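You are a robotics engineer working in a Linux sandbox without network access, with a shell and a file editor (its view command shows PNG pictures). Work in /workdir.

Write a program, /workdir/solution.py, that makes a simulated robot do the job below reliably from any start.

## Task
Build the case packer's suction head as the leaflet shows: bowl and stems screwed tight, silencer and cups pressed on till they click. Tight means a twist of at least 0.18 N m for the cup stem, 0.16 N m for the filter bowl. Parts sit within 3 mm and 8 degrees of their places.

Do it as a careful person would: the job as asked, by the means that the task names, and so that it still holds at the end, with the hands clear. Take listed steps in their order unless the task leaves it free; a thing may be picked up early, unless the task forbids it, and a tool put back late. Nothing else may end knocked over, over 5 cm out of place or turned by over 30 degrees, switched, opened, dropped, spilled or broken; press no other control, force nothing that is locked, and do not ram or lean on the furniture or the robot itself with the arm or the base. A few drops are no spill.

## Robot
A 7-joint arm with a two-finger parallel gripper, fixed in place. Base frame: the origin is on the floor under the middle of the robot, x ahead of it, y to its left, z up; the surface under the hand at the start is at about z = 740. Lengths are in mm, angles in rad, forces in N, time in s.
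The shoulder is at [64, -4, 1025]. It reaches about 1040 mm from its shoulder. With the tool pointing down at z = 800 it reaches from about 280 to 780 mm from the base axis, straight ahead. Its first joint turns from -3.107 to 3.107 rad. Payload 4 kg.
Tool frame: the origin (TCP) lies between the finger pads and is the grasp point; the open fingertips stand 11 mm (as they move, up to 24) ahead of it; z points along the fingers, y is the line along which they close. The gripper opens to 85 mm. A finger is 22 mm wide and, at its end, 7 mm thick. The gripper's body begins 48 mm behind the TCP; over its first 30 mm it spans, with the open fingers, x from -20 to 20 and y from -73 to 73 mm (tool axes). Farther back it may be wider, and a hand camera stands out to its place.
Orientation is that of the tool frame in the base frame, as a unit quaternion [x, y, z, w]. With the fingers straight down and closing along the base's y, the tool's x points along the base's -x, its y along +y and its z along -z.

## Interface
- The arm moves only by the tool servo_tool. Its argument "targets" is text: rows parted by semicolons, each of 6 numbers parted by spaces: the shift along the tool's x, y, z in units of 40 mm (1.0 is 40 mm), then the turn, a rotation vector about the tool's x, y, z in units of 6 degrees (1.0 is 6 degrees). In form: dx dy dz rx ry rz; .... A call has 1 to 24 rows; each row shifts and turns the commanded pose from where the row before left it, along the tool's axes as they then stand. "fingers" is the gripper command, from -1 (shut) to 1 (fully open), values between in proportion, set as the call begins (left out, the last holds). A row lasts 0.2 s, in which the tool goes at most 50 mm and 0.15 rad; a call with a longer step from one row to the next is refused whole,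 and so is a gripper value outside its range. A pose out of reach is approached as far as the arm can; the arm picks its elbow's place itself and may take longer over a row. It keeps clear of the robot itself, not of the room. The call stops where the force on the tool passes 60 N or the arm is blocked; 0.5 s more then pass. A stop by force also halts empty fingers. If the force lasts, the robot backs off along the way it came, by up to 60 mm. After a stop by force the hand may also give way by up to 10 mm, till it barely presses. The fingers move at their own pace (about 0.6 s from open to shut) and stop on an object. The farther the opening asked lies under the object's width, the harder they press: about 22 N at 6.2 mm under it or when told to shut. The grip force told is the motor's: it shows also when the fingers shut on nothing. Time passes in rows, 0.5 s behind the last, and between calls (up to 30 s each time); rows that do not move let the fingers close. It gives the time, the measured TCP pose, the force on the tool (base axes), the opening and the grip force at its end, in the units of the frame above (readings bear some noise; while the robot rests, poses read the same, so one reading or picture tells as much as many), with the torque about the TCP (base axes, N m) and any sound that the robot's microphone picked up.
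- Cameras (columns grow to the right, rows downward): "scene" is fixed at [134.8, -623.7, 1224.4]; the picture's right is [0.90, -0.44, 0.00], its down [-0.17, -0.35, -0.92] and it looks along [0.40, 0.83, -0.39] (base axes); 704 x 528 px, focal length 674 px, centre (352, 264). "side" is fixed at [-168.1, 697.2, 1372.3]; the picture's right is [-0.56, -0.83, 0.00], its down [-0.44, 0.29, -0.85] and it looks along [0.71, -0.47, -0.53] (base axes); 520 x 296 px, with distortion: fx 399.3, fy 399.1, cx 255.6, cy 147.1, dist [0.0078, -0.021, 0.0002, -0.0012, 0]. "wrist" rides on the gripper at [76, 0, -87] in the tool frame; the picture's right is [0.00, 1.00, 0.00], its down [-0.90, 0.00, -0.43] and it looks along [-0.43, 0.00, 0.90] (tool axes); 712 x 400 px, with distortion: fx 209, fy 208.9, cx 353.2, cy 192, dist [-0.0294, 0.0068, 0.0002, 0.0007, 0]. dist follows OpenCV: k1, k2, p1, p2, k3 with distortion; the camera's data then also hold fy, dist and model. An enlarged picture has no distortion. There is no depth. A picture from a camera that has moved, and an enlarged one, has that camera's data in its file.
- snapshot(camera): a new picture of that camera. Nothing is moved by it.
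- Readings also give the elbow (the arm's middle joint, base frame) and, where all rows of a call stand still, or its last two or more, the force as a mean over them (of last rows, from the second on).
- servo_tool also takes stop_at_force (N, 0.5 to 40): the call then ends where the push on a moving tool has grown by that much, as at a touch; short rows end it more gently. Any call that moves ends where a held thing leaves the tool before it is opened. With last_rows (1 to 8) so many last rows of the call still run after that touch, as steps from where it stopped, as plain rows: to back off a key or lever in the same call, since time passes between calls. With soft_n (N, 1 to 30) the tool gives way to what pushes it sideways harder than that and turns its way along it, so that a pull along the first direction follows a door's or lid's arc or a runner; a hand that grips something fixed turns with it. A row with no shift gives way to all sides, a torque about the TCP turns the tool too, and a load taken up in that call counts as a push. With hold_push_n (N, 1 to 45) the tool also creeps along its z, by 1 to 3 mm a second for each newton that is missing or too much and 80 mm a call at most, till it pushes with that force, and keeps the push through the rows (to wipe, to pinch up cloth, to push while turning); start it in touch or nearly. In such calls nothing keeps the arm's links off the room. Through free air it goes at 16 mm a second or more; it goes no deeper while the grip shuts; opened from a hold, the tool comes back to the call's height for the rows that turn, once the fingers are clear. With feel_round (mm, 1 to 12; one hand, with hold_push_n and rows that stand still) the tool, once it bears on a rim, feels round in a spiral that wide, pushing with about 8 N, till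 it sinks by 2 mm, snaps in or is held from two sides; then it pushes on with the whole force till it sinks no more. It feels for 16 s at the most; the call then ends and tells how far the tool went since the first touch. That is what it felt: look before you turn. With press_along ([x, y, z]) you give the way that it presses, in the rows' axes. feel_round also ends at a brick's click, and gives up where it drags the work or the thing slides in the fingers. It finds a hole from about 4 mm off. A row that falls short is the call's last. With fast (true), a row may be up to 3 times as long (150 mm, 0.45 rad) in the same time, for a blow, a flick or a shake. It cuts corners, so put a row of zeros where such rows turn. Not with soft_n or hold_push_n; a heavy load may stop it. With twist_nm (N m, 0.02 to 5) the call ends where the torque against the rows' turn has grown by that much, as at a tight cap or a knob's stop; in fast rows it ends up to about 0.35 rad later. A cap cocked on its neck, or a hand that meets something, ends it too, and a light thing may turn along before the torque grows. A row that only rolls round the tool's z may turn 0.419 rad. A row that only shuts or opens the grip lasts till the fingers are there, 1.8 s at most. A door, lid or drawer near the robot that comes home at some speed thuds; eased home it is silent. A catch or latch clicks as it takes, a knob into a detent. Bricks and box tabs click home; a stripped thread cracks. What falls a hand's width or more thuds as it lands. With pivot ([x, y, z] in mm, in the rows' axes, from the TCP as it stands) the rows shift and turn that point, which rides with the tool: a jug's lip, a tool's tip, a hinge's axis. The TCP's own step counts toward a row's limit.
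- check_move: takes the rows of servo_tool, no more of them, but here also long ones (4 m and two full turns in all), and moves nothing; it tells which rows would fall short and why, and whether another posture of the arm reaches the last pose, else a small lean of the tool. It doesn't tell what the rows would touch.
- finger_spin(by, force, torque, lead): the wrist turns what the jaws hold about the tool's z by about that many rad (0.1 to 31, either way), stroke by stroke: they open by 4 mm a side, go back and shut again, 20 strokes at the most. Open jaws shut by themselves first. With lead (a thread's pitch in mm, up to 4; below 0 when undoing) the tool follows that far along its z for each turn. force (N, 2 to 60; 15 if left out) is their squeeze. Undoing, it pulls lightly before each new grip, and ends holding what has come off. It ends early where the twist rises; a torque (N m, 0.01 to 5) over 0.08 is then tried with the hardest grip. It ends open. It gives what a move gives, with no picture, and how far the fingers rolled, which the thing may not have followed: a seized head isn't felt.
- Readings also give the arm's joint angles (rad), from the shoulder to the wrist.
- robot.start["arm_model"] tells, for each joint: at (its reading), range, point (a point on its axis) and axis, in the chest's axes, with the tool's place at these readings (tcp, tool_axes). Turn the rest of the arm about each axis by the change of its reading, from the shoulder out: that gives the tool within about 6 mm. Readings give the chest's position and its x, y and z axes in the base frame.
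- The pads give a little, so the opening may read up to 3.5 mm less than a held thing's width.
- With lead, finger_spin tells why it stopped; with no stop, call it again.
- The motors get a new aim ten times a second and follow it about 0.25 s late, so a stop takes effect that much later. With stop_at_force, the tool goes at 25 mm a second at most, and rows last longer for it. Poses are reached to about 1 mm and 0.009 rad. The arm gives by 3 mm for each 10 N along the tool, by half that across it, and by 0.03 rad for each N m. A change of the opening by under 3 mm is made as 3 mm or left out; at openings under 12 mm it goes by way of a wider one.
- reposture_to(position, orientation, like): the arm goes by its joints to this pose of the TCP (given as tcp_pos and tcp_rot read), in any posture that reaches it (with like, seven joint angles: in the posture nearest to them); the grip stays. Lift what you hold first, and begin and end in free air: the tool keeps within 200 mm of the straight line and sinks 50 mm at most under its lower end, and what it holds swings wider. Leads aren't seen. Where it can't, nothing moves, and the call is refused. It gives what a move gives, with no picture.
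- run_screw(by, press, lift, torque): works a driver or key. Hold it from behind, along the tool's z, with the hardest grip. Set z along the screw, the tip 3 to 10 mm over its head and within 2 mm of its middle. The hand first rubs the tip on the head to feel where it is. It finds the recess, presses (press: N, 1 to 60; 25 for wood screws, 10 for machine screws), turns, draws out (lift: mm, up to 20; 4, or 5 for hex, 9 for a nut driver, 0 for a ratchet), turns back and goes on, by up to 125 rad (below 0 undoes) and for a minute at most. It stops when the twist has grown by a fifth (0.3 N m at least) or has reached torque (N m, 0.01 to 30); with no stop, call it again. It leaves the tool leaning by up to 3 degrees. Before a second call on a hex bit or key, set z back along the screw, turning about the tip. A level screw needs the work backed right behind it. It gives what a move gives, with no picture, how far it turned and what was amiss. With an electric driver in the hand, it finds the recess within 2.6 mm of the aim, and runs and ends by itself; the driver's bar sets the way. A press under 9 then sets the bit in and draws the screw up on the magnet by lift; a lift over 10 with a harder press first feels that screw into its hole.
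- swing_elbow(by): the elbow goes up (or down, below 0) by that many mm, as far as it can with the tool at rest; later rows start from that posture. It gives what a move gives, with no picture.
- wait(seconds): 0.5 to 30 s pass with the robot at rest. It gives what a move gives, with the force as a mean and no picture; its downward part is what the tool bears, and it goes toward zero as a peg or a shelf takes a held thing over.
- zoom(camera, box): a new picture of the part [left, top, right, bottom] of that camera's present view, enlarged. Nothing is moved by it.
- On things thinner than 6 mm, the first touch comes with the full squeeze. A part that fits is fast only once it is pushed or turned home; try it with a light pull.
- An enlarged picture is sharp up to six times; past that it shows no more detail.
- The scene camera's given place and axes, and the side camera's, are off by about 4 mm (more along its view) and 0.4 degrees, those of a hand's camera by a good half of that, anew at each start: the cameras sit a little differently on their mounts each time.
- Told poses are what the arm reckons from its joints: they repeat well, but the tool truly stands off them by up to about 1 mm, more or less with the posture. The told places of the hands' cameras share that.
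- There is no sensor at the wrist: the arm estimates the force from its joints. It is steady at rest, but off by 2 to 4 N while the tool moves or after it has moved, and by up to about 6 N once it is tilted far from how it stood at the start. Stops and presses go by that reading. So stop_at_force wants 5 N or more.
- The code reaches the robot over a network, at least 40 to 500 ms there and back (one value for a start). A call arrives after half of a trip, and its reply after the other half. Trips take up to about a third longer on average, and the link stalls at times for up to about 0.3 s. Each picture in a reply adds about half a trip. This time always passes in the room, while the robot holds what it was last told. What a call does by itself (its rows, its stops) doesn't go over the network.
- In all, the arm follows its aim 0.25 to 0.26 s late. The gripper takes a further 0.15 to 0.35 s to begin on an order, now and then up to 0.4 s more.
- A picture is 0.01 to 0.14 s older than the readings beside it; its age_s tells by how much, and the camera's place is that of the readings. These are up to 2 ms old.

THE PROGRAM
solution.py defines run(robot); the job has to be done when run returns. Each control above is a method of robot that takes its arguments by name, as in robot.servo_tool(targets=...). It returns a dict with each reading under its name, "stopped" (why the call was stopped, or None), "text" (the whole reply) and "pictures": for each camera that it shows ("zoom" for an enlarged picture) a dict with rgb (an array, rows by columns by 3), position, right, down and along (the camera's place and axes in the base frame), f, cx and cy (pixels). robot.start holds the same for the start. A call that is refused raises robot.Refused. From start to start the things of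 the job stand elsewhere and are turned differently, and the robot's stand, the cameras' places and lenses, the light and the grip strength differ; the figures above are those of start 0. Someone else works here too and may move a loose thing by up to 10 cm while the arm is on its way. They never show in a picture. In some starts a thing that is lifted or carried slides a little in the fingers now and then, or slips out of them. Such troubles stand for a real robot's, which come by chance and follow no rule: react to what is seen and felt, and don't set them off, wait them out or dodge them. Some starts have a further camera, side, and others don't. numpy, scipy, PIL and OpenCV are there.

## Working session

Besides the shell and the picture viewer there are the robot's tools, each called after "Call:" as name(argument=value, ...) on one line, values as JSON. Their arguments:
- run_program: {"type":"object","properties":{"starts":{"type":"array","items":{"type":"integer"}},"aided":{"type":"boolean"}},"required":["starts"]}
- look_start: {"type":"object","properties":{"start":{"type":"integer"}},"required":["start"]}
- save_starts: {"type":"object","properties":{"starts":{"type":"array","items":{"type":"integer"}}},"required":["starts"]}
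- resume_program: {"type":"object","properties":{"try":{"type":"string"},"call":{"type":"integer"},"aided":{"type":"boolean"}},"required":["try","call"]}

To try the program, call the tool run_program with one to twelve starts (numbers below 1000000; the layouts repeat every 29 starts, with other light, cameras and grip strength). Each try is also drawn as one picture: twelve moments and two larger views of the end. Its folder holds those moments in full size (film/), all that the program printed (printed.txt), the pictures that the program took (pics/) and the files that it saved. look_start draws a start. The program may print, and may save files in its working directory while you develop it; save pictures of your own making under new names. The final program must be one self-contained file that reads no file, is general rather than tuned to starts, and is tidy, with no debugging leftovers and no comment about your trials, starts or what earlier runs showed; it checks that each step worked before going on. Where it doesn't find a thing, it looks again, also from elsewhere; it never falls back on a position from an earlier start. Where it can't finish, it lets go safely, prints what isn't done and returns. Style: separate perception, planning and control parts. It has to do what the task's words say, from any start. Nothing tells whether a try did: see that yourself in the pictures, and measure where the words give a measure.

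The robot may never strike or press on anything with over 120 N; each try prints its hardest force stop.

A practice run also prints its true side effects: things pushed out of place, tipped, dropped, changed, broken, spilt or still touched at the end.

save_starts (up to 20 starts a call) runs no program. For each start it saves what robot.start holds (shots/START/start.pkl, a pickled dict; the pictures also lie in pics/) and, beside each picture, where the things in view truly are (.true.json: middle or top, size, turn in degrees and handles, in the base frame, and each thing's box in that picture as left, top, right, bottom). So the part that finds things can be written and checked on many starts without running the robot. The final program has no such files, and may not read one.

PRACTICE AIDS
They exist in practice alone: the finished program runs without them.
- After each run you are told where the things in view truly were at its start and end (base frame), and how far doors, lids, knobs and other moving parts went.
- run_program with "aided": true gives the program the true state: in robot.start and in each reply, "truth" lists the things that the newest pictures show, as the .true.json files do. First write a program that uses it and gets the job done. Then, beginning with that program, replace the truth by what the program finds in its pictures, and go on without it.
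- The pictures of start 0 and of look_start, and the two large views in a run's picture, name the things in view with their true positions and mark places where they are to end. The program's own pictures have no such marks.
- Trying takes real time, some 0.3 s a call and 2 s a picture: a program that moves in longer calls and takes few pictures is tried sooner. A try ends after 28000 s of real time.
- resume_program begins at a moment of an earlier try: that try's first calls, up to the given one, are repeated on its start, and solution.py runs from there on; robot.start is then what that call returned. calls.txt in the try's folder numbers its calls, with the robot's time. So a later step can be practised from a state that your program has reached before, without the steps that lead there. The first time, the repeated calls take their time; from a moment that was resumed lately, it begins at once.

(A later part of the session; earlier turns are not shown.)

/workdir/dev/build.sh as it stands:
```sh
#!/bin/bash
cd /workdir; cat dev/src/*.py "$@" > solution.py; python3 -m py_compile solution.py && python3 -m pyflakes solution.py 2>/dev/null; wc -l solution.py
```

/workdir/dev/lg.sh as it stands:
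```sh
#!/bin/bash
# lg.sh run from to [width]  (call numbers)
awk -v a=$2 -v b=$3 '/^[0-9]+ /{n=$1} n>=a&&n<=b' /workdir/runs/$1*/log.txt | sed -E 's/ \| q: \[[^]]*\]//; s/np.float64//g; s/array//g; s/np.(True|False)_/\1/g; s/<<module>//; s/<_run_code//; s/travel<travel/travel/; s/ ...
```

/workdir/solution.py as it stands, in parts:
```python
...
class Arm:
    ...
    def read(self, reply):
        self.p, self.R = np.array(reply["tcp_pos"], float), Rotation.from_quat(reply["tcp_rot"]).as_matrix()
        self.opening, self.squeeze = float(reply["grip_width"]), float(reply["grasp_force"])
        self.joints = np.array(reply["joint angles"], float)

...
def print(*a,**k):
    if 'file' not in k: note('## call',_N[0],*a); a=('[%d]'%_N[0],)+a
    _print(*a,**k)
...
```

```bash
cd /workdir; grep -E "^[0-9]+ finge" runs/031_start69/log.txt | sed -E 's/\| q: [^|]*//; s/\| F: [^|]*//' | cut -c1-420; grep -E "grip<grasp" runs/031_start69/log.txt | head -3 | cut -c1-200; grep -h -E "^[0-9]+ finge" runs/0{27,29,30,31}_start*/log.txt | grep -o "stopped: .*" | cut -c1-200 | sort | uniq -c; dev/lg.sh 031_start76 360 384 220 | grep -v "^ fit"
```

```text
107 finge spin<screw<fasten {'by': 31.0, 'force': 20, 'torque': 0.3, 'lead': 2.0} 226.5 | [595.2, 26.9, 826.6] | T: [-0.15, -0.01, -0.24] | w: 64.8 | g: 0.0 | fingers rolled: 16.057 | strokes: 6
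108 finge spin<screw<fasten {'by': 31.0, 'force': 20, 'torque': 0.3, 'lead': 2.0} 253.5 | [595.3, 26.8, 826.0] | T: [0.09, 0.12, 0.07] | w: 64.4 | g: 0.1 | fingers rolled: 2.496 | strokes: 3 | stopped: the twist at the wrist rose to the torque asked for
239 finge spin<screw<fasten {'by': 31.0, 'force': 20, 'torque': 0.3, 'lead': 1.5} 519.3 | [552.1, 87.0, 828.6] | T: [-0.22, -0.12, -0.08] | w: 39.2 | g: 0.1 | fingers rolled: 15.882 | strokes: 6
240 finge spin<screw<fasten {'by': 31.0, 'force': 20, 'torque': 0.3, 'lead': 1.5} 595.9 | [552.2, 87.0, 827.1] | T: [-0.01, 0.07, -0.1] | w: 40.4 | g: 0.0 | fingers rolled: 10.524 | strokes: 7 | stopped: the twist at the wrist rose to the torque asked for
273 finge spin<screw<fasten {'by': 31.0, 'force': 20, 'torque': 0.3, 'lead': 1.5} 721.3 | [637.9, 87.1, 827.7] | T: [-0.15, 0.3, -0.22] | w: 39.2 | g: 0.1 | fingers rolled: 15.882 | strokes: 6
274 finge spin<screw<fasten {'by': 31.0, 'force': 20, 'torque': 0.3, 'lead': 1.5} 800.2 | [638.1, 87.6, 826.4] | T: [-0.21, 0.08, -0.16] | w: 39.6 | g: 0.1 | fingers rolled: 11.519 | strokes: 7
275 finge spin<screw<fasten {'by': 31.0, 'force': 20, 'torque': 0.3, 'lead': 1.5} 847.1 | [637.9, 87.3, 826.8] | T: [-0.13, 0.16, -0.16] | w: 38.4 | g: 0.1 | fingers rolled: 2.583 | strokes: 6 | stopped: the twist at the wrist rose to the torque asked for
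305 finge spin<screw<fasten {'by': 31.0, 'force': 20, 'torque': 0.3, 'lead': 1.5} 976.5 | [551.6, -88.8, 829.0] | T: [-0.26, 0.04, -0.03] | w: 38.4 | g: 0.2 | fingers rolled: 16.057 | strokes: 6
306 finge spin<screw<fasten {'by': 31.0, 'force': 20, 'torque': 0.3, 'lead': 1.5} 1037.2 | [551.7, -88.9, 827.9] | T: [0.0, 0.28, -0.03] | w: 38.0 | g: 0.0 | fingers rolled: 12.566 | strokes: 5
307 finge spin<screw<fasten {'by': 31.0, 'force': 20, 'torque': 0.3, 'lead': 1.5} 1101.1 | [552.0, -88.7, 828.6] | T: [-0.16, 0.18, -0.11] | w: 39.2 | g: 0.1 | fingers rolled: 5.603 | strokes: 8 | stopped: it turns too hard, or the strokes slip, at about 0.28 N m
348 finge spin<screw<fasten {'by': 31.0, 'force': 20, 'torque': 0.3, 'lead': 1.5} 1232.2 | [638.3, -89.3, 829.9] | T: [-0.26, 0.05, -0.16] | w: 39.2 | g: 0.0 | fingers rolled: 15.882 | strokes: 6
349 finge spin<screw<fasten {'by': 31.0, 'force': 20, 'torque': 0.3, 'lead': 1.5} 1294.0 | [638.1, -89.1, 828.5] | T: [-0.11, 0.12, -0.13] | w: 39.2 | g: 0.0 | fingers rolled: 12.566 | strokes: 5
350 finge spin<screw<fasten {'by': 31.0, 'force': 20, 'torque': 0.3, 'lead': 1.5} 1337.9 | [637.2, -88.9, 829.0] | T: [-0.33, 0.31, -0.29] | w: 39.6 | g: 0.1 | fingers rolled: 6.056 | strokes: 4 | stopped: the twist at the wrist rose to the torque asked for
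72 servo grip<grasp<take<fetch {'fingers': -1.0, 'n': 1} 106.3 | [593.6, 434.8, 784.8] | F: [-1.2, -0.2, 0.2] | T: [0.12, 0.05, 0.09] | w: 24.0 | g: 21.4 | q: [0.735, 1.166, 0.176, 0.717, -0.171, 1.26
87 servo grip<grasp<take<fetch {'fingers': -1.0, 'n': 1} 129.1 | [750.6, 269.4, 776.0] | F: [-1.2, -0.4, 0.8] | T: [-0.25, 0.01, -0.06] | w: 45.2 | g: 22.6 | q: [0.452, 1.157, 0.246, 0.799, -0.265, 1.
99 servo grip<grasp<take<fetch {'fingers': -1.0, 'n': 1} 148.0 | [354.0, 216.6, 775.8] | F: [-0.3, 0.7, 0.7] | T: [-0.09, 0.28, 0.04] | w: 43.2 | g: 22.0 | q: [0.733, 0.6, 0.138, 2.122, -0.185, 0.433,
      1 stopped: it turns too hard, or the strokes slip, at about 0.28 N m
      1 stopped: the grip shut on nothing
      5 stopped: the jaws are shut, and hold nothing
    179 stopped: the twist at the wrist rose to the torque asked for
360 servo set_down<fetch {saf: 6.0 'n': 22} 1140.4 | [508.6 39.7 770.7] | F: [1.1 -0.8 0.4] | w: 25.9 | g: 40.9 | stopped in row 11 FORCE
361 servo grip<release {'fingers': -0.11 'n': 1} 1141.7 | [508.6 39.7 770.7] | F: [1.4 -0.7 0.1] | w: 38.1 | g: 0.1
362 servo let_go<set_down {'n': 2} 1143.2 | [508.1 39.5 801.2] | F: [2.1 -1.1 0.3] | w: 38.1 | g: 0.1
 choose stem [519. 41. 753.] yaw5 roll -0 tilt 40 lean -52 end 0 slack 16 aside 0
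363 servo travel<close_in {'fingers': -0.01 'n': 8} 1145.7 | [551.1 43.2 804.7] | F: [-0.6 -3.3 -2.6] | w: 41.4 | g: 0.1
364 zoom close_in<fetch pic 115 
365 servo creep<reach {saf: 8.0 'n': 11} 1149.5 | [519.6 40.5 767.5] | F: [0.5 -2.4 -0.5] | w: 42.2 | g: 0.1
366 servo grip<grasp {'fingers': -1.0 'n': 1} 1151.1 | [519.6 40.5 767.4] | F: [0.6 -2.4 -0.5] | w: 25.9 | g: 40.8
367 servo take<fetch {'n': 2} 1152.6 | [550.7 43.2 804.0] | F: [-1.1 -3.1 -1.5] | w: 0.0 | g: 28.4 | stopped in row 2: the held thing left the tool; the commanded pose is now the measured one
## call 367 Setback: the part slipped in the fingers.
368 wait wait<resume {'seconds': 2.0} 1155.4 | [550.7 43.2 804.0] | F: [-1.1 -3.1 -1.6] | w: 0.0 | g: 28.3
369 servo travel<look_from {'fingers': 1.0 'n': 12} 1157.0 | [550.9 43.0 894.4] | F: [-1.1 -2.2 -2.0] | w: 84.7 | g: 0.0 | out of reach approached as far as the arm can: row 3 (row 3: joint 6 at its end (1 is at the shou
370 servo straighten<travel {'n': 8} 1159.5 | [498.0 38.6 959.9] | F: [0.9 -1.0 0.0] | w: 84.7 | g: 0.1
371 servo travel<look_from {'fingers': 1.0 'n': 6} 1161.6 | [527.2 24.9 910.7] | F: [1.6 1.3 0.7] | w: 84.7 | g: 0.1
372 snapshot look_from<look_around pic 116 
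373 servo travel<look_from {'fingers': 1.0 'n': 11} 1165.3 | [524.6 57.1 910.8] | F: [0.7 -0.8 1.3] | w: 84.7 | g: 0.0
374 snapshot look_from<look_around pic 117 
 update_parts stem [533. 50. 753.] yaw0; strainer [ 494. -203. 750.] up; cup [ 354. -459. 760.] up; cup [ 670. -399. 760.] up; cup [ 499. -450. 759.] up; strainer [ 820. -477. 750.] up; strainer [ 420. -542. 750.] up; st
 choose stem [533. 50. 753.] yaw0 roll -5 tilt 32 lean -60 end 0 slack 16 aside 0
375 servo travel<close_in {'fingers': -0.01 'n': 8} 1168.6 | [556.2 51.0 805.9] | F: [-0.6 -2.5 0.5] | w: 42.2 | g: 0.1
376 zoom close_in<fetch pic 118 
377 servo creep<reach {saf: 8.0 'n': 11} 1172.7 | [531.8 50.5 767.9] | F: [0.1 -1.8 -0.7] | w: 42.2 | g: 0.0
378 servo grip<grasp {'fingers': -1.0 'n': 1} 1174.6 | [532.0 50.5 768.2] | F: [0.4 -2.1 -0.7] | w: 25.9 | g: 40.7
379 servo take<fetch {'n': 2} 1176.0 | [556.2 54.1 807.1] | F: [-1.2 -2.4 -2.1] | w: 25.9 | g: 40.8
380 zoom measure_held<take pic 119 
 measure_held True held [ 9.23 -0.21 12.65] [ 0.87 -0. -0.49]
381 servo travel<hover {'n': 13} 1180.2 | [623.7 60.4 800.3] | F: [1.2 0.2 1.0] | w: 0.0 | g: 32.2 | stopped in row 7: the held thing left the tool; the commanded pose is now the measured one
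## call 381 Setback: the part slipped in the fingers.
382 wait wait<resume {'seconds': 2.0} 1183.2 | [623.7 60.3 800.0] | F: [1.4 0.1 0.8] | w: 0.0 | g: 33.4
383 servo travel<look_from {'fingers': 1.0 'n': 9} 1185.9 | [600.1 41.9 911.3] | F: [1.8 1.3 2.1] | w: 85.1 | g: 0.1
384 snapshot look_from<look_around pic 120 
```

```bash
cd /workdir; dev/build.sh; python3 -m pyflakes solution.py; head -60 solution.py; grep -n -i -E "trial|debug|truth|pickle|open\(|todo|earlier|runs/|start [0-9]" solution.py; tail -5 solution.py; python3 - <<'E'
import ast,re
src=open('/workdir/solution.py').read(); t=ast.parse(src)
names=[n.name for n in ast.walk(t) if isinstance(n,(ast.FunctionDef,ast.ClassDef))]+[x.id for n in t.body if isinstance(n,ast.Assign) for tg in n.targets for x in ast.walk(tg) if isinstance(x,ast.Name)]
print([n for n in set(names) if len(re.findall(r'\b'+n+r'\b',src))<2])
E
```

```text
2266 solution.py
"""Builds the case packer's suction head: filter, bowl, silencer, rings, stems, strainers, cups.

Lengths are in mm, angles in rad, forces in N; positions are in the robot's base frame.
"""
from contextlib import suppress
from copy import copy
from dataclasses import dataclass, replace
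from functools import cached_property, lru_cache

import cv2
import numpy as np
from scipy.optimize import least_squares
from scipy.spatial.transform import Rotation

cv2.setNumThreads(1)
cv2.ipp.setUseIPP(False)

# ======================================================================================
# Geometry
# ======================================================================================

UP = np.array([0.0, 0.0, 1.0])
STILL = np.zeros(3)


def dot(a, b):
    return np.einsum("...i,...i->...", a, b)


def norm(v):
    return np.sqrt(dot(v, v))


def unit(v):
    return v / np.maximum(norm(v), 1e-12)[..., None]


def wrap(angle):
    return (angle + np.pi) % (2 * np.pi) - np.pi


def heading(yaw):
    return np.array([np.cos(yaw), np.sin(yaw), 0.0])


def rot(vector):
    return cv2.Rodrigues(np.asarray(vector, float))[0]


def rot_y(angle):
    return rot([0.0, angle, 0.0])


def rot_z(angle):
    return rot([0.0, 0.0, angle])


def across(axis):
    """Two unit vectors, as rows, at right angles to the axis and to each other."""
    x, y, z = axis
            print(f"While withdrawing: {setback}.")


def run(robot):
    Job(robot).run()
[]
python3.13: No module named pyflakes
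```

Call:
run_program(starts=[75,87,88,20,21,22,23,24,25,26,27,28])

```text
start 75: the program ran to its end; ended at 1544 s after 522 calls; force stops 0; side effects: none; picture: runs/032_start75/film.png
truly, at the start (base frame, mm): spacer ring middle [634.0, 474.0, 744.0], turned -69.0 degrees; dust strainer middle [526.0, -157.0, 749.0], turned -72.0 degrees; spacer ring middle [621.0, 407.0, 744.0], turned 171.0 degrees; dust strainer middle [695.0, -4.0, 749.0], turned -29.0 degrees; spacer ring middle [468.0, 107.0, 744.0], turned -170.0 degrees; dust strainer middle [449.0, 56.0, 749.0], turned -99.0 degrees; spacer ring middle [503.0, 161.0, 744.0], turned 117.0 degrees; dust strainer middle [433.0, 146.0, 749.0], turned 35.0 degrees; filter element middle [685.0, 209.0, 758.0], turned 24.0 degrees; cup stem middle [539.0, 401.0, 752.0], turned -163.0 degrees; suction cup middle [505.0, -207.0, 759.0], turned -173.0 degrees; cup stem middle [473.0, 334.0, 752.0], turned 12.0 degrees; suction cup middle [380.0, -47.0, 759.0], turned -156.0 degrees; cup stem middle [694.0, 394.0, 752.0], turned -141.0 degrees; suction cup middle [575.0, -84.0, 759.0], turned 27.0 degrees; cup stem middle [304.0, 513.0, 752.0], turned 102.0 degrees
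truly, at the end (base frame, mm): spacer ring middle [551.0, 112.0, 792.0], turned -65.0 degrees; dust strainer middle [638.0, 112.0, 847.0], turned -72.0 degrees; spacer ring middle [638.0, 288.0, 792.0], turned 178.0 degrees; dust strainer middle [553.0, 288.0, 847.0], turned 2.0 degrees; spacer ring middle [552.0, 289.0, 792.0], turned 132.0 degrees; dust strainer middle [552.0, 112.0, 847.0], turned -94.0 degrees; spacer ring middle [638.0, 112.0, 792.0], turned 61.0 degrees; dust strainer middle [638.0, 288.0, 847.0], turned 40.0 degrees; filter element middle [596.0, 228.0, 806.0], turned 44.0 degrees; cup stem middle [552.0, 112.0, 821.0], turned 123.0 degrees; suction cup middle [552.0, 112.0, 852.0], turned -131.0 degrees; cup stem middle [638.0, 288.0, 821.0], turned -76.0 degrees; suction cup middle [638.0, 288.0, 852.0], turned -116.0 degrees; cup stem middle [638.0, 112.0, 821.0], turned 92.0 degrees; suction cup middle [552.0, 288.0, 852.0], turned 66.0 degrees; cup stem middle [552.0, 288.0, 821.0], turned 81.0 degrees
The suction head is built.

start 87: the program ran to its end; ended at 1710 s after 498 calls; force stops 0; side effects: none; picture: runs/032_start87/film.png
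truly, at the start (base frame, mm): spacer ring middle [504.0, 530.0, 744.0], turned 94.0 degrees; dust strainer middle [684.0, -193.0, 749.0], turned 37.0 degrees; spacer ring middle [644.0, 424.0, 744.0], turned -30.0 degrees; dust strainer middle [495.0, 246.0, 749.0], turned 87.0 degrees; spacer ring middle [485.0, 349.0, 744.0], turned 152.0 degrees; dust strainer middle [611.0, -22.0, 749.0], turned 66.0 degrees; spacer ring middle [512.0, 106.0, 744.0], turned 154.0 degrees; dust strainer middle [687.0, 149.0, 749.0], turned -135.0 degrees; filter element middle [416.0, 195.0, 758.0], turned 39.0 degrees; cup stem middle [704.0, 335.0, 752.0], turned 56.0 degrees; suction cup middle [375.0, -112.0, 759.0], turned 160.0 degrees; cup stem middle [644.0, 561.0, 752.0], turned 69.0 degrees; suction cup middle [680.0, -5.0, 759.0], turned 104.0 degrees; cup stem middle [385.0, 266.0, 752.0], turned 145.0 degrees; suction cup middle [454.0, 76.0, 759.0], turned 177.0 degrees; cup stem middle [407.0, 518.0, 752.0], turned 166.0 degrees
truly, at the end (base frame, mm): spacer ring middle [638.0, 289.0, 792.0], turned 84.0 degrees; dust strainer middle [552.0, 112.0, 847.0], turned 72.0 degrees; spacer ring middle [552.0, 113.0, 792.0], turned -31.0 degrees; dust strainer middle [638.0, 289.0, 847.0], turned 113.0 degrees; spacer ring middle [553.0, 288.0, 792.0], turned 82.0 degrees; dust strainer middle [552.0, 288.0, 847.0], turned 107.0 degrees; spacer ring middle [638.0, 112.0, 792.0], turned 131.0 degrees; dust strainer middle [638.0, 113.0, 847.0], turned -123.0 degrees; filter element middle [594.0, 228.0, 806.0], turned 32.0 degrees; cup stem middle [638.0, 112.0, 821.0], turned 93.0 degrees; suction cup middle [638.0, 112.0, 852.0], turned -169.0 degrees; cup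 stem middle [552.0, 112.0, 821.0], turned 93.0 degrees; suction cup middle [552.0, 288.0, 852.0], turned 138.0 degrees; cup stem middle [552.0, 288.0, 821.0], turned 111.0 degrees; suction cup middle [638.0, 288.0, 852.0], turned -169.0 degrees; cup stem middle [638.0, 288.0, 821.0], turned 110.0 degrees
The suction head is built.

start 88: the program ran to its end; ended at 1394 s after 502 calls; force stops 0; side effects: none; picture: runs/032_start88/film.png
truly, at the start (base frame, mm): spacer ring middle [554.0, 407.0, 744.0], turned -28.0 degrees; dust strainer middle [539.0, 54.0, 749.0], turned -160.0 degrees; spacer ring middle [748.0, 53.0, 744.0], turned -61.0 degrees; dust strainer middle [742.0, 3.0, 749.0], turned -6.0 degrees; spacer ring middle [724.0, 122.0, 744.0], turned -111.0 degrees; dust strainer middle [565.0, -310.0, 749.0], turned 127.0 degrees; spacer ring middle [442.0, 187.0, 744.0], turned -75.0 degrees; dust strainer middle [635.0, -350.0, 749.0], turned -76.0 degrees; filter element middle [777.0, -94.0, 758.0], turned 179.0 degrees; cup stem middle [510.0, -14.0, 752.0], turned -83.0 degrees; suction cup middle [679.0, -337.0, 759.0], turned -92.0 degrees; cup stem middle [576.0, 160.0, 752.0], turned -12.0 degrees; suction cup middle [678.0, -269.0, 759.0], turned -11.0 degrees; cup stem middle [460.0, 60.0, 752.0], turned -105.0 degrees; suction cup middle [732.0, -443.0, 759.0], turned 121.0 degrees; cup stem middle [440.0, 124.0, 752.0], turned 168.0 degrees
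truly, at the end (base frame, mm): spacer ring middle [689.0, -138.0, 792.0], turned -115.0 degrees; dust strainer middle [603.0, -138.0, 847.0], turned 164.0 degrees; spacer ring middle [689.0, 38.0, 792.0], turned -18.0 degrees; dust strainer middle [688.0, 38.0, 847.0], turned -3.0 degrees; spacer ring middle [602.0, 38.0, 792.0], turned -162.0 degrees; dust strainer middle [602.0, 38.0, 847.0], turned 162.0 degrees; spacer ring middle [602.0, -138.0, 792.0], turned -70.0 degrees; dust strainer middle [688.0, -138.0, 847.0], turned -88.0 degrees; filter element middle [646.0, -22.0, 806.0], turned -176.0 degrees; cup stem middle [688.0, 38.0, 821.0], turned -99.0 degrees; suction cup middle [602.0, -138.0, 852.0], turned -81.0 degrees; cup stem middle [688.0, -138.0, 821.0], turned -114.0 degrees; suction cup middle [688.0, 38.0, 852.0], turned 15.0 degrees; cup stem middle [602.0, -138.0, 821.0], turned -115.0 degrees; suction cup middle [688.0, -138.0, 852.0], turned 141.0 degrees; cup stem middle [602.0, 38.0, 821.0], turned 66.0 degrees
The suction head is built.

start 20: the program ran to its end; ended at 1598 s after 554 calls; force stops 0; side effects: none; picture: runs/032_start20/film.png
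truly, at the start (base frame, mm): spacer ring middle [482.0, 220.0, 744.0], turned 121.0 degrees; dust strainer middle [706.0, -481.0, 749.0], turned -3.0 degrees; spacer ring middle [551.0, 92.0, 744.0], turned -45.0 degrees; dust strainer middle [577.0, -364.0, 749.0], turned 178.0 degrees; spacer ring middle [521.0, 38.0, 744.0], turned 52.0 degrees; dust strainer middle [629.0, -341.0, 749.0], turned -97.0 degrees; spacer ring middle [771.0, -96.0, 744.0], turned -87.0 degrees; dust strainer middle [499.0, -316.0, 749.0], turned 116.0 degrees; filter element middle [766.0, -159.0, 758.0], turned -27.0 degrees; cup stem middle [693.0, 84.0, 752.0], turned -2.0 degrees; suction cup middle [449.0, -161.0, 759.0], turned -40.0 degrees; cup stem middle [554.0, -74.0, 752.0], turned 5.0 degrees; suction cup middle [793.0, -263.0, 759.0], turned 28.0 degrees; cup stem middle [712.0, -3.0, 752.0], turned -113.0 degrees; suction cup middle [432.0, -269.0, 759.0], turned 39.0 degrees; cup stem middle [617.0, 187.0, 752.0], turned 66.0 degrees
truly, at the end (base frame, mm): spacer ring middle [602.0, -238.0, 792.0], turned 145.0 degrees; dust strainer middle [689.0, -238.0, 847.0], turned 13.0 degrees; spacer ring middle [689.0, -62.0, 792.0], turned -2.0 degrees; dust strainer middle [602.0, -238.0, 847.0], turned -171.0 degrees; spacer ring middle [602.0, -62.0, 792.0], turned -5.0 degrees; dust strainer middle [602.0, -62.0, 847.0], turned -70.0 degrees; spacer ring middle [688.0, -238.0, 792.0], turned -129.0 degrees; dust strainer middle [689.0, -62.0, 847.0], turned 146.0 degrees; filter element middle [645.0, -123.0, 806.0], turned -9.0 degrees; cup stem middle [688.0, -62.0, 821.0], turned -91.0 degrees; suction cup middle [602.0, -62.0, 852.0], turned -24.0 degrees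; cup stem middle [688.0, -238.0, 821.0], turned 64.0 degrees; suction cup middle [688.0, -238.0, 852.0], turned 48.0 degrees; cup stem middle [602.0, -238.0, 821.0], turned 54.0 degrees; suction cup middle [688.0, -62.0, 852.0], turned 67.0 degrees; cup stem middle [602.0, -62.0, 821.0], turned 105.0 degrees
Setback: the part slipped in the fingers.
The suction head is built.

start 21: the program ran to its end; ended at 1747 s after 509 calls; force stops 0; side effects: none; picture: runs/032_start21/film.png
truly, at the start (base frame, mm): spacer ring middle [714.0, -175.0, 744.0], turned 57.0 degrees; dust strainer middle [463.0, -684.0, 749.0], turned -127.0 degrees; spacer ring middle [635.0, 195.0, 744.0], turned 113.0 degrees; dust strainer middle [429.0, -391.0, 749.0], turned -4.0 degrees; spacer ring middle [823.0, 158.0, 744.0], turned -39.0 degrees; dust strainer middle [724.0, -281.0, 749.0], turned 144.0 degrees; spacer ring middle [427.0, 138.0, 744.0], turned 132.0 degrees; dust strainer middle [512.0, -63.0, 749.0], turned 89.0 degrees; filter element middle [700.0, -45.0, 758.0], turned 67.0 degrees; cup stem middle [549.0, 65.0, 752.0], turned -103.0 degrees; suction cup middle [657.0, -355.0, 759.0], turned -160.0 degrees; cup stem middle [598.0, -5.0, 752.0], turned 178.0 degrees; suction cup middle [364.0, -479.0, 759.0], turned 129.0 degrees; cup stem middle [461.0, -69.0, 752.0], turned 110.0 degrees; suction cup middle [449.0, -246.0, 759.0], turned 146.0 degrees; cup stem middle [523.0, 191.0, 752.0], turned 96.0 degrees
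truly, at the end (base frame, mm): spacer ring middle [552.0, -113.0, 792.0], turned 29.0 degrees; dust strainer middle [639.0, -288.0, 847.0], turned -93.0 degrees; spacer ring middle [552.0, -289.0, 792.0], turned 141.0 degrees; dust strainer middle [552.0, -112.0, 847.0], turned 33.0 degrees; spacer ring middle [638.0, -289.0, 792.0], turned -92.0 degrees; dust strainer middle [553.0, -288.0, 847.0], turned 137.0 degrees; spacer ring middle [637.0, -112.0, 792.0], turned 157.0 degrees; dust strainer middle [639.0, -112.0, 847.0], turned 161.0 degrees; filter element middle [596.0, -172.0, 806.0], turned 54.0 degrees; cup stem middle [552.0, -288.0, 821.0], turned -131.0 degrees; suction cup middle [638.0, -288.0, 853.0], turned -157.0 degrees; cup stem middle [638.0, -112.0, 821.0], turned 113.0 degrees; suction cup middle [552.0, -288.0, 852.0], turned 155.0 degrees; cup stem middle [638.0, -288.0, 821.0], turned 53.0 degrees; suction cup middle [638.0, -112.0, 852.0], turned 168.0 degrees; cup stem middle [552.0, -112.0, 821.0], turned 67.0 degrees
The suction head is built.

start 22: the program ran to its end; ended at 1541 s after 503 calls; force stops 0; side effects: none; picture: runs/032_start22/film.png
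truly, at the start (base frame, mm): spacer ring middle [487.0, 159.0, 744.0], turned 58.0 degrees; dust strainer middle [486.0, -408.0, 749.0], turned -135.0 degrees; spacer ring middle [618.0, 408.0, 744.0], turned 115.0 degrees; spacer ring middle [484.0, 95.0, 744.0], turned 55.0 degrees; dust strainer middle [507.0, 238.0, 749.0], turned -84.0 degrees; spacer ring middle [532.0, 487.0, 744.0], turned 156.0 degrees; dust strainer middle [512.0, 52.0, 749.0], turned 18.0 degrees; filter element middle [605.0, 586.0, 758.0], turned 61.0 degrees; cup stem middle [531.0, 383.0, 752.0], turned -84.0 degrees; suction cup middle [500.0, -69.0, 759.0], turned 135.0 degrees; cup stem middle [403.0, 140.0, 752.0], turned 144.0 degrees; suction cup middle [504.0, -272.0, 759.0], turned -139.0 degrees; cup stem middle [674.0, 364.0, 752.0], turned -5.0 degrees; suction cup middle [678.0, -335.0, 759.0], turned 142.0 degrees; cup stem middle [533.0, 324.0, 752.0], turned 157.0 degrees; suction cup middle [864.0, -189.0, 759.0], turned -114.0 degrees
truly, at the end (base frame, mm): spacer ring middle [553.0, 188.0, 792.0], turned -17.0 degrees; dust strainer middle [552.0, 188.0, 847.0], turned -70.0 degrees; spacer ring middle [638.0, 13.0, 792.0], turned 33.0 degrees; dust strainer middle [639.0, 12.0, 847.0], turned -74.0 degrees; spacer ring middle [638.0, 188.0, 792.0], turned 120.0 degrees; dust strainer middle [639.0, 188.0, 847.0], turned -49.0 degrees; spacer ring middle [553.0, 12.0, 792.0], turned 156.0 degrees; dust strainer middle [552.0, 12.0, 847.0], turned 12.0 degrees; filter element middle [596.0, 128.0, 806.0], turned 27.0 degrees; cup stem middle [638.0, 12.0, 821.0], turned -101.0 degrees; suction cup middle [552.0, 188.0, 852.0], turned 164.0 degrees; cup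 stem middle [552.0, 188.0, 821.0], turned 116.0 degrees; suction cup middle [638.0, 188.0, 852.0], turned -90.0 degrees; cup stem middle [638.0, 188.0, 821.0], turned -83.0 degrees; suction cup middle [552.0, 12.0, 852.0], turned -177.0 degrees; cup stem middle [552.0, 12.0, 821.0], turned 114.0 degrees
The suction head is built.

start 23: the program ran to its end; ended at 1634 s after 504 calls; force stops 0; side effects: none; picture: runs/032_start23/film.png
truly, at the start (base frame, mm): spacer ring middle [497.0, 138.0, 744.0], turned 9.0 degrees; dust strainer middle [611.0, 3.0, 749.0], turned -155.0 degrees; spacer ring middle [476.0, 313.0, 744.0], turned 88.0 degrees; dust strainer middle [457.0, 79.0, 749.0], turned 76.0 degrees; spacer ring middle [676.0, 296.0, 744.0], turned 117.0 degrees; dust strainer middle [616.0, -72.0, 749.0], turned -90.0 degrees; spacer ring middle [341.0, 306.0, 744.0], turned -50.0 degrees; dust strainer middle [486.0, -282.0, 749.0], turned 178.0 degrees; filter element middle [575.0, 512.0, 758.0], turned 20.0 degrees; cup stem middle [382.0, 456.0, 752.0], turned 173.0 degrees; suction cup middle [491.0, -200.0, 759.0], turned -149.0 degrees; cup stem middle [535.0, 733.0, 752.0], turned 73.0 degrees; suction cup middle [679.0, -272.0, 759.0], turned -27.0 degrees; cup stem middle [474.0, 524.0, 752.0], turned -75.0 degrees; suction cup middle [330.0, 114.0, 759.0], turned 124.0 degrees; cup stem middle [528.0, 385.0, 752.0], turned -118.0 degrees
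truly, at the end (base frame, mm): spacer ring middle [552.0, 111.0, 792.0], turned 48.0 degrees; dust strainer middle [552.0, 287.0, 847.0], turned -125.0 degrees; spacer ring middle [552.0, 288.0, 792.0], turned 7.0 degrees; dust strainer middle [551.0, 112.0, 847.0], turned 93.0 degrees; spacer ring middle [639.0, 112.0, 792.0], turned 57.0 degrees; dust strainer middle [638.0, 288.0, 847.0], turned -57.0 degrees; spacer ring middle [637.0, 288.0, 792.0], turned -58.0 degrees; dust strainer middle [639.0, 112.0, 847.0], turned -138.0 degrees; filter element middle [596.0, 228.0, 806.0], turned -3.0 degrees; cup stem middle [638.0, 288.0, 821.0], turned 106.0 degrees; suction cup middle [552.0, 112.0, 852.0], turned -111.0 degrees; cup stem middle [638.0, 112.0, 821.0], turned 90.0 degrees; suction cup middle [638.0, 112.0, 852.0], turned 10.0 degrees; cup stem middle [552.0, 112.0, 821.0], turned -83.0 degrees; suction cup middle [638.0, 288.0, 852.0], turned 132.0 degrees; cup stem middle [552.0, 288.0, 821.0], turned -97.0 degrees
The suction head is built.

start 24: the program ran to its end; ended at 1460 s after 441 calls; force stops 0; side effects: none; picture: runs/032_start24/film.png
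truly, at the start (base frame, mm): spacer ring middle [464.0, -84.0, 744.0], turned 156.0 degrees; dust strainer middle [612.0, -192.0, 749.0], turned 103.0 degrees; spacer ring middle [659.0, 297.0, 744.0], turned 38.0 degrees; dust strainer middle [392.0, 35.0, 749.0], turned -93.0 degrees; spacer ring middle [585.0, 375.0, 744.0], turned -21.0 degrees; dust strainer middle [721.0, -15.0, 749.0], turned 97.0 degrees; spacer ring middle [677.0, 159.0, 744.0], turned 4.0 degrees; dust strainer middle [742.0, 27.0, 749.0], turned -85.0 degrees; filter element middle [705.0, 90.0, 758.0], turned 152.0 degrees; cup stem middle [403.0, 231.0, 752.0], turned -164.0 degrees; suction cup middle [612.0, -415.0, 759.0], turned 85.0 degrees; cup stem middle [736.0, 259.0, 752.0], turned -86.0 degrees; suction cup middle [303.0, -161.0, 759.0], turned -149.0 degrees; cup stem middle [822.0, 342.0, 752.0], turned -70.0 degrees; suction cup middle [537.0, -205.0, 759.0], turned -57.0 degrees; cup stem middle [497.0, 79.0, 752.0], turned -138.0 degrees
truly, at the end (base frame, mm): spacer ring middle [552.0, 88.0, 792.0], turned 118.0 degrees; dust strainer middle [552.0, 87.0, 847.0], turned 133.0 degrees; spacer ring middle [553.0, -88.0, 792.0], turned 61.0 degrees; dust strainer middle [638.0, 88.0, 847.0], turned -90.0 degrees; spacer ring middle [639.0, -88.0, 792.0], turned -110.0 degrees; dust strainer middle [552.0, -88.0, 847.0], turned 88.0 degrees; spacer ring middle [638.0, 88.0, 792.0], turned 44.0 degrees; dust strainer middle [638.0, -88.0, 847.0], turned -51.0 degrees; filter element middle [596.0, 28.0, 806.0], turned 147.0 degrees; cup stem middle [552.0, -88.0, 821.0], turned 71.0 degrees; suction cup middle [552.0, -88.0, 852.0], turned 111.0 degrees; cup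 stem middle [638.0, 88.0, 821.0], turned -29.0 degrees; suction cup middle [638.0, 88.0, 852.0], turned -106.0 degrees; cup stem middle [552.0, 88.0, 821.0], turned -41.0 degrees; suction cup middle [552.0, 88.0, 852.0], turned -26.0 degrees; cup stem middle [638.0, -88.0, 821.0], turned -109.0 degrees
The suction head is built.

start 25: the program ran to its end; ended at 1438 s after 500 calls; force stops 0; side effects: none; picture: runs/032_start25/film.png
truly, at the start (base frame, mm): spacer ring middle [504.0, 145.0, 744.0], turned 33.0 degrees; dust strainer middle [552.0, -382.0, 749.0], turned -91.0 degrees; spacer ring middle [397.0, 207.0, 744.0], turned 3.0 degrees; dust strainer middle [445.0, -249.0, 749.0], turned -27.0 degrees; spacer ring middle [573.0, 75.0, 744.0], turned 149.0 degrees; dust strainer middle [763.0, -561.0, 749.0], turned 90.0 degrees; spacer ring middle [562.0, 247.0, 744.0], turned 56.0 degrees; dust strainer middle [351.0, -292.0, 749.0], turned -43.0 degrees; filter element middle [638.0, 123.0, 758.0], turned -2.0 degrees; cup stem middle [600.0, 183.0, 752.0], turned 33.0 degrees; suction cup middle [371.0, -238.0, 759.0], turned 174.0 degrees; cup stem middle [658.0, 354.0, 752.0], turned 167.0 degrees; suction cup middle [375.0, -498.0, 759.0], turned -8.0 degrees; cup stem middle [489.0, 40.0, 752.0], turned 90.0 degrees; suction cup middle [650.0, -357.0, 759.0], turned -155.0 degrees; cup stem middle [750.0, 272.0, 752.0], turned -42.0 degrees
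truly, at the end (base frame, mm): spacer ring middle [552.0, -13.0, 792.0], turned -32.0 degrees; dust strainer middle [552.0, -188.0, 847.0], turned -75.0 degrees; spacer ring middle [639.0, -189.0, 792.0], turned -78.0 degrees; dust strainer middle [552.0, -12.0, 847.0], turned 5.0 degrees; spacer ring middle [552.0, -189.0, 792.0], turned 164.0 degrees; dust strainer middle [638.0, -189.0, 847.0], turned 110.0 degrees; spacer ring middle [638.0, -13.0, 792.0], turned 99.0 degrees; dust strainer middle [638.0, -12.0, 847.0], turned 1.0 degrees; filter element middle [596.0, -72.0, 806.0], turned -22.0 degrees; cup stem middle [638.0, -12.0, 821.0], turned 77.0 degrees; suction cup middle [638.0, -12.0, 852.0], turned -146.0 degrees; cup stem middle [638.0, -188.0, 821.0], turned 60.0 degrees; suction cup middle [638.0, -188.0, 852.0], turned 30.0 degrees; cup stem middle [552.0, -188.0, 821.0], turned 58.0 degrees; suction cup middle [552.0, -188.0, 852.0], turned -143.0 degrees; cup stem middle [552.0, -12.0, 821.0], turned -103.0 degrees
Setback: the part slipped in the fingers.
The suction head is built.

start 26: the program ran to its end; ended at 2018 s after 630 calls; force stops 0; side effects: none; picture: runs/032_start26/film.png
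truly, at the start (base frame, mm): spacer ring middle [494.0, -99.0, 744.0], turned -52.0 degrees; dust strainer middle [347.0, -622.0, 749.0], turned -10.0 degrees; spacer ring middle [815.0, -413.0, 744.0], turned -166.0 degrees; dust strainer middle [270.0, -476.0, 749.0], turned -137.0 degrees; spacer ring middle [681.0, -247.0, 744.0], turned 92.0 degrees; dust strainer middle [255.0, -588.0, 749.0], turned 41.0 degrees; spacer ring middle [364.0, -268.0, 744.0], turned -117.0 degrees; dust strainer middle [318.0, -548.0, 749.0], turned -57.0 degrees; filter element middle [685.0, -156.0, 758.0], turned 38.0 degrees; cup stem middle [629.0, -452.0, 752.0], turned -108.0 degrees; suction cup middle [115.0, -575.0, 759.0], turned -25.0 degrees; cup stem middle [730.0, -87.0, 752.0], turned -132.0 degrees; suction cup middle [215.0, -680.0, 759.0], turned 143.0 degrees; cup stem middle [708.0, -354.0, 752.0], turned -57.0 degrees; suction cup middle [325.0, -357.0, 759.0], turned 137.0 degrees; cup stem middle [774.0, -204.0, 752.0], turned 14.0 degrees
truly, at the end (base frame, mm): spacer ring middle [398.0, -452.0, 792.0], turned -31.0 degrees; dust strainer middle [460.0, -513.0, 847.0], turned 4.0 degrees; spacer ring middle [460.0, -513.0, 792.0], turned 120.0 degrees; dust strainer middle [584.0, -389.0, 847.0], turned -104.0 degrees; spacer ring middle [585.0, -388.0, 792.0], turned 117.0 degrees; dust strainer middle [399.0, -452.0, 847.0], turned 60.0 degrees; spacer ring middle [523.0, -327.0, 792.0], turned 146.0 degrees; dust strainer middle [523.0, -328.0, 847.0], turned -27.0 degrees; filter element middle [511.0, -401.0, 806.0], turned 10.0 degrees; cup stem middle [584.0, -389.0, 821.0], turned -127.0 degrees; suction cup middle [115.0, -575.0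, 759.0], turned -25.0 degrees; cup stem middle [523.0, -328.0, 821.0], turned -155.0 degrees; suction cup middle [584.0, -389.0, 852.0], turned -178.0 degrees; cup stem middle [399.0, -452.0, 821.0], turned -164.0 degrees; suction cup middle [523.0, -328.0, 852.0], turned 152.0 degrees; cup stem middle [460.0, -513.0, 821.0], turned 26.0 degrees
Setback: the part slipped in the fingers.
Setback: the part slipped in the fingers.
Setback: the part slipped in the fingers.
Setback: the part slipped in the fingers.
Stopped: no suction cup was found within reach.
Not mounted: suction cup.

start 27: the program ran to its end; ended at 1648 s after 595 calls; force stops 0; side effects: none; picture: runs/032_start27/film.png
truly, at the start (base frame, mm): spacer ring middle [661.0, 36.0, 744.0], turned 42.0 degrees; dust strainer middle [744.0, -202.0, 749.0], turned -8.0 degrees; spacer ring middle [717.0, 189.0, 744.0], turned 172.0 degrees; dust strainer middle [428.0, -221.0, 749.0], turned 164.0 degrees; spacer ring middle [486.0, -190.0, 744.0], turned -81.0 degrees; dust strainer middle [601.0, -390.0, 749.0], turned 56.0 degrees; spacer ring middle [560.0, -16.0, 744.0], turned 25.0 degrees; filter element middle [378.0, 42.0, 758.0], turned 118.0 degrees; cup stem middle [448.0, -133.0, 752.0], turned 34.0 degrees; suction cup middle [650.0, -424.0, 759.0], turned -171.0 degrees; cup stem middle [621.0, 217.0, 752.0], turned 44.0 degrees; suction cup middle [482.0, -276.0, 759.0], turned -41.0 degrees; cup stem middle [752.0, -1.0, 752.0], turned 151.0 degrees; suction cup middle [599.0, -491.0, 759.0], turned 17.0 degrees; cup stem middle [652.0, 298.0, 752.0], turned -63.0 degrees; suction cup middle [757.0, -382.0, 759.0], turned -107.0 degrees
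truly, at the end (base frame, mm): spacer ring middle [688.0, -61.0, 792.0], turned 91.0 degrees; dust strainer middle [602.0, -239.0, 847.0], turned -44.0 degrees; spacer ring middle [603.0, -238.0, 792.0], turned -154.0 degrees; dust strainer middle [688.0, -62.0, 847.0], turned -171.0 degrees; spacer ring middle [601.0, -63.0, 792.0], turned -109.0 degrees; dust strainer middle [603.0, -62.0, 847.0], turned 86.0 degrees; spacer ring middle [687.0, -238.0, 792.0], turned -1.0 degrees; dust strainer middle [689.0, -238.0, 847.0], turned 131.0 degrees; filter element middle [646.0, -122.0, 806.0], turned 98.0 degrees; cup stem middle [688.0, -238.0, 821.0], turned -157.0 degrees; suction cup middle [688.0, -62.0, 852.0], turned -149.0 degrees; cup stem middle [688.0, -62.0, 821.0], turned 76.0 degrees; suction cup middle [602.0, -62.0, 852.0], turned -11.0 degrees; cup stem middle [602.0, -238.0, 821.0], turned 38.0 degrees; suction cup middle [602.0, -238.0, 852.0], turned 38.0 degrees; cup stem middle [602.0, -62.0, 821.0], turned 2.0 degrees
Setback: the part slipped in the fingers.
Setback: the cup stem did not come tight.
The suction head is built.

start 28: the program ran to its end; ended at 1837 s after 736 calls; force stops 0; side effects: none; picture: runs/032_start28/film.png
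truly, at the start (base frame, mm): spacer ring middle [740.0, 63.0, 744.0], turned -61.0 degrees; spacer ring middle [746.0, -141.0, 744.0], turned -29.0 degrees; dust strainer middle [756.0, -338.0, 749.0], turned -28.0 degrees; spacer ring middle [436.0, -158.0, 744.0], turned 89.0 degrees; dust strainer middle [831.0, -519.0, 749.0], turned -87.0 degrees; spacer ring middle [620.0, -28.0, 744.0], turned 21.0 degrees; dust strainer middle [562.0, -248.0, 749.0], turned -86.0 degrees; filter element middle [550.0, -85.0, 758.0], turned 60.0 degrees; cup stem middle [809.0, 182.0, 752.0], turned -180.0 degrees; suction cup middle [811.0, -634.0, 759.0], turned -154.0 degrees; cup stem middle [529.0, 260.0, 752.0], turned 50.0 degrees; suction cup middle [469.0, -403.0, 759.0], turned 20.0 degrees; cup stem middle [752.0, -37.0, 752.0], turned 103.0 degrees; suction cup middle [481.0, -217.0, 759.0], turned 12.0 degrees; cup stem middle [691.0, 169.0, 752.0], turned 47.0 degrees; suction cup middle [670.0, -408.0, 759.0], turned -156.0 degrees
truly, at the end (base frame, mm): spacer ring middle [688.0, -112.0, 792.0], turned -23.0 degrees; dust strainer middle [602.0, -288.0, 847.0], turned -112.0 degrees; spacer ring middle [688.0, -289.0, 792.0], turned -73.0 degrees; dust strainer middle [602.0, -112.0, 847.0], turned -44.0 degrees; spacer ring middle [602.0, -112.0, 792.0], turned 67.0 degrees; dust strainer middle [687.0, -288.0, 847.0], turned -78.0 degrees; spacer ring middle [601.0, -288.0, 792.0], turned 116.0 degrees; dust strainer middle [687.0, -112.0, 847.0], turned -100.0 degrees; filter element middle [645.0, -173.0, 806.0], turned 55.0 degrees; cup stem middle [688.0, -288.0, 821.0], turned 55.0 degrees; suction cup middle [529.0, -453.0, 759.0], turned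 -152.0 degrees; cup stem middle [602.0, -112.0, 821.0], turned 67.0 degrees; suction cup middle [688.0, -112.0, 852.0], turned 56.0 degrees; cup stem middle [688.0, -112.0, 821.0], turned 82.0 degrees; suction cup middle [602.0, -112.0, 852.0], turned 25.0 degrees; cup stem middle [602.0, -288.0, 821.0], turned 52.0 degrees
Stopped: the suction cup's place is out of reach.
Not mounted: suction cup.
```

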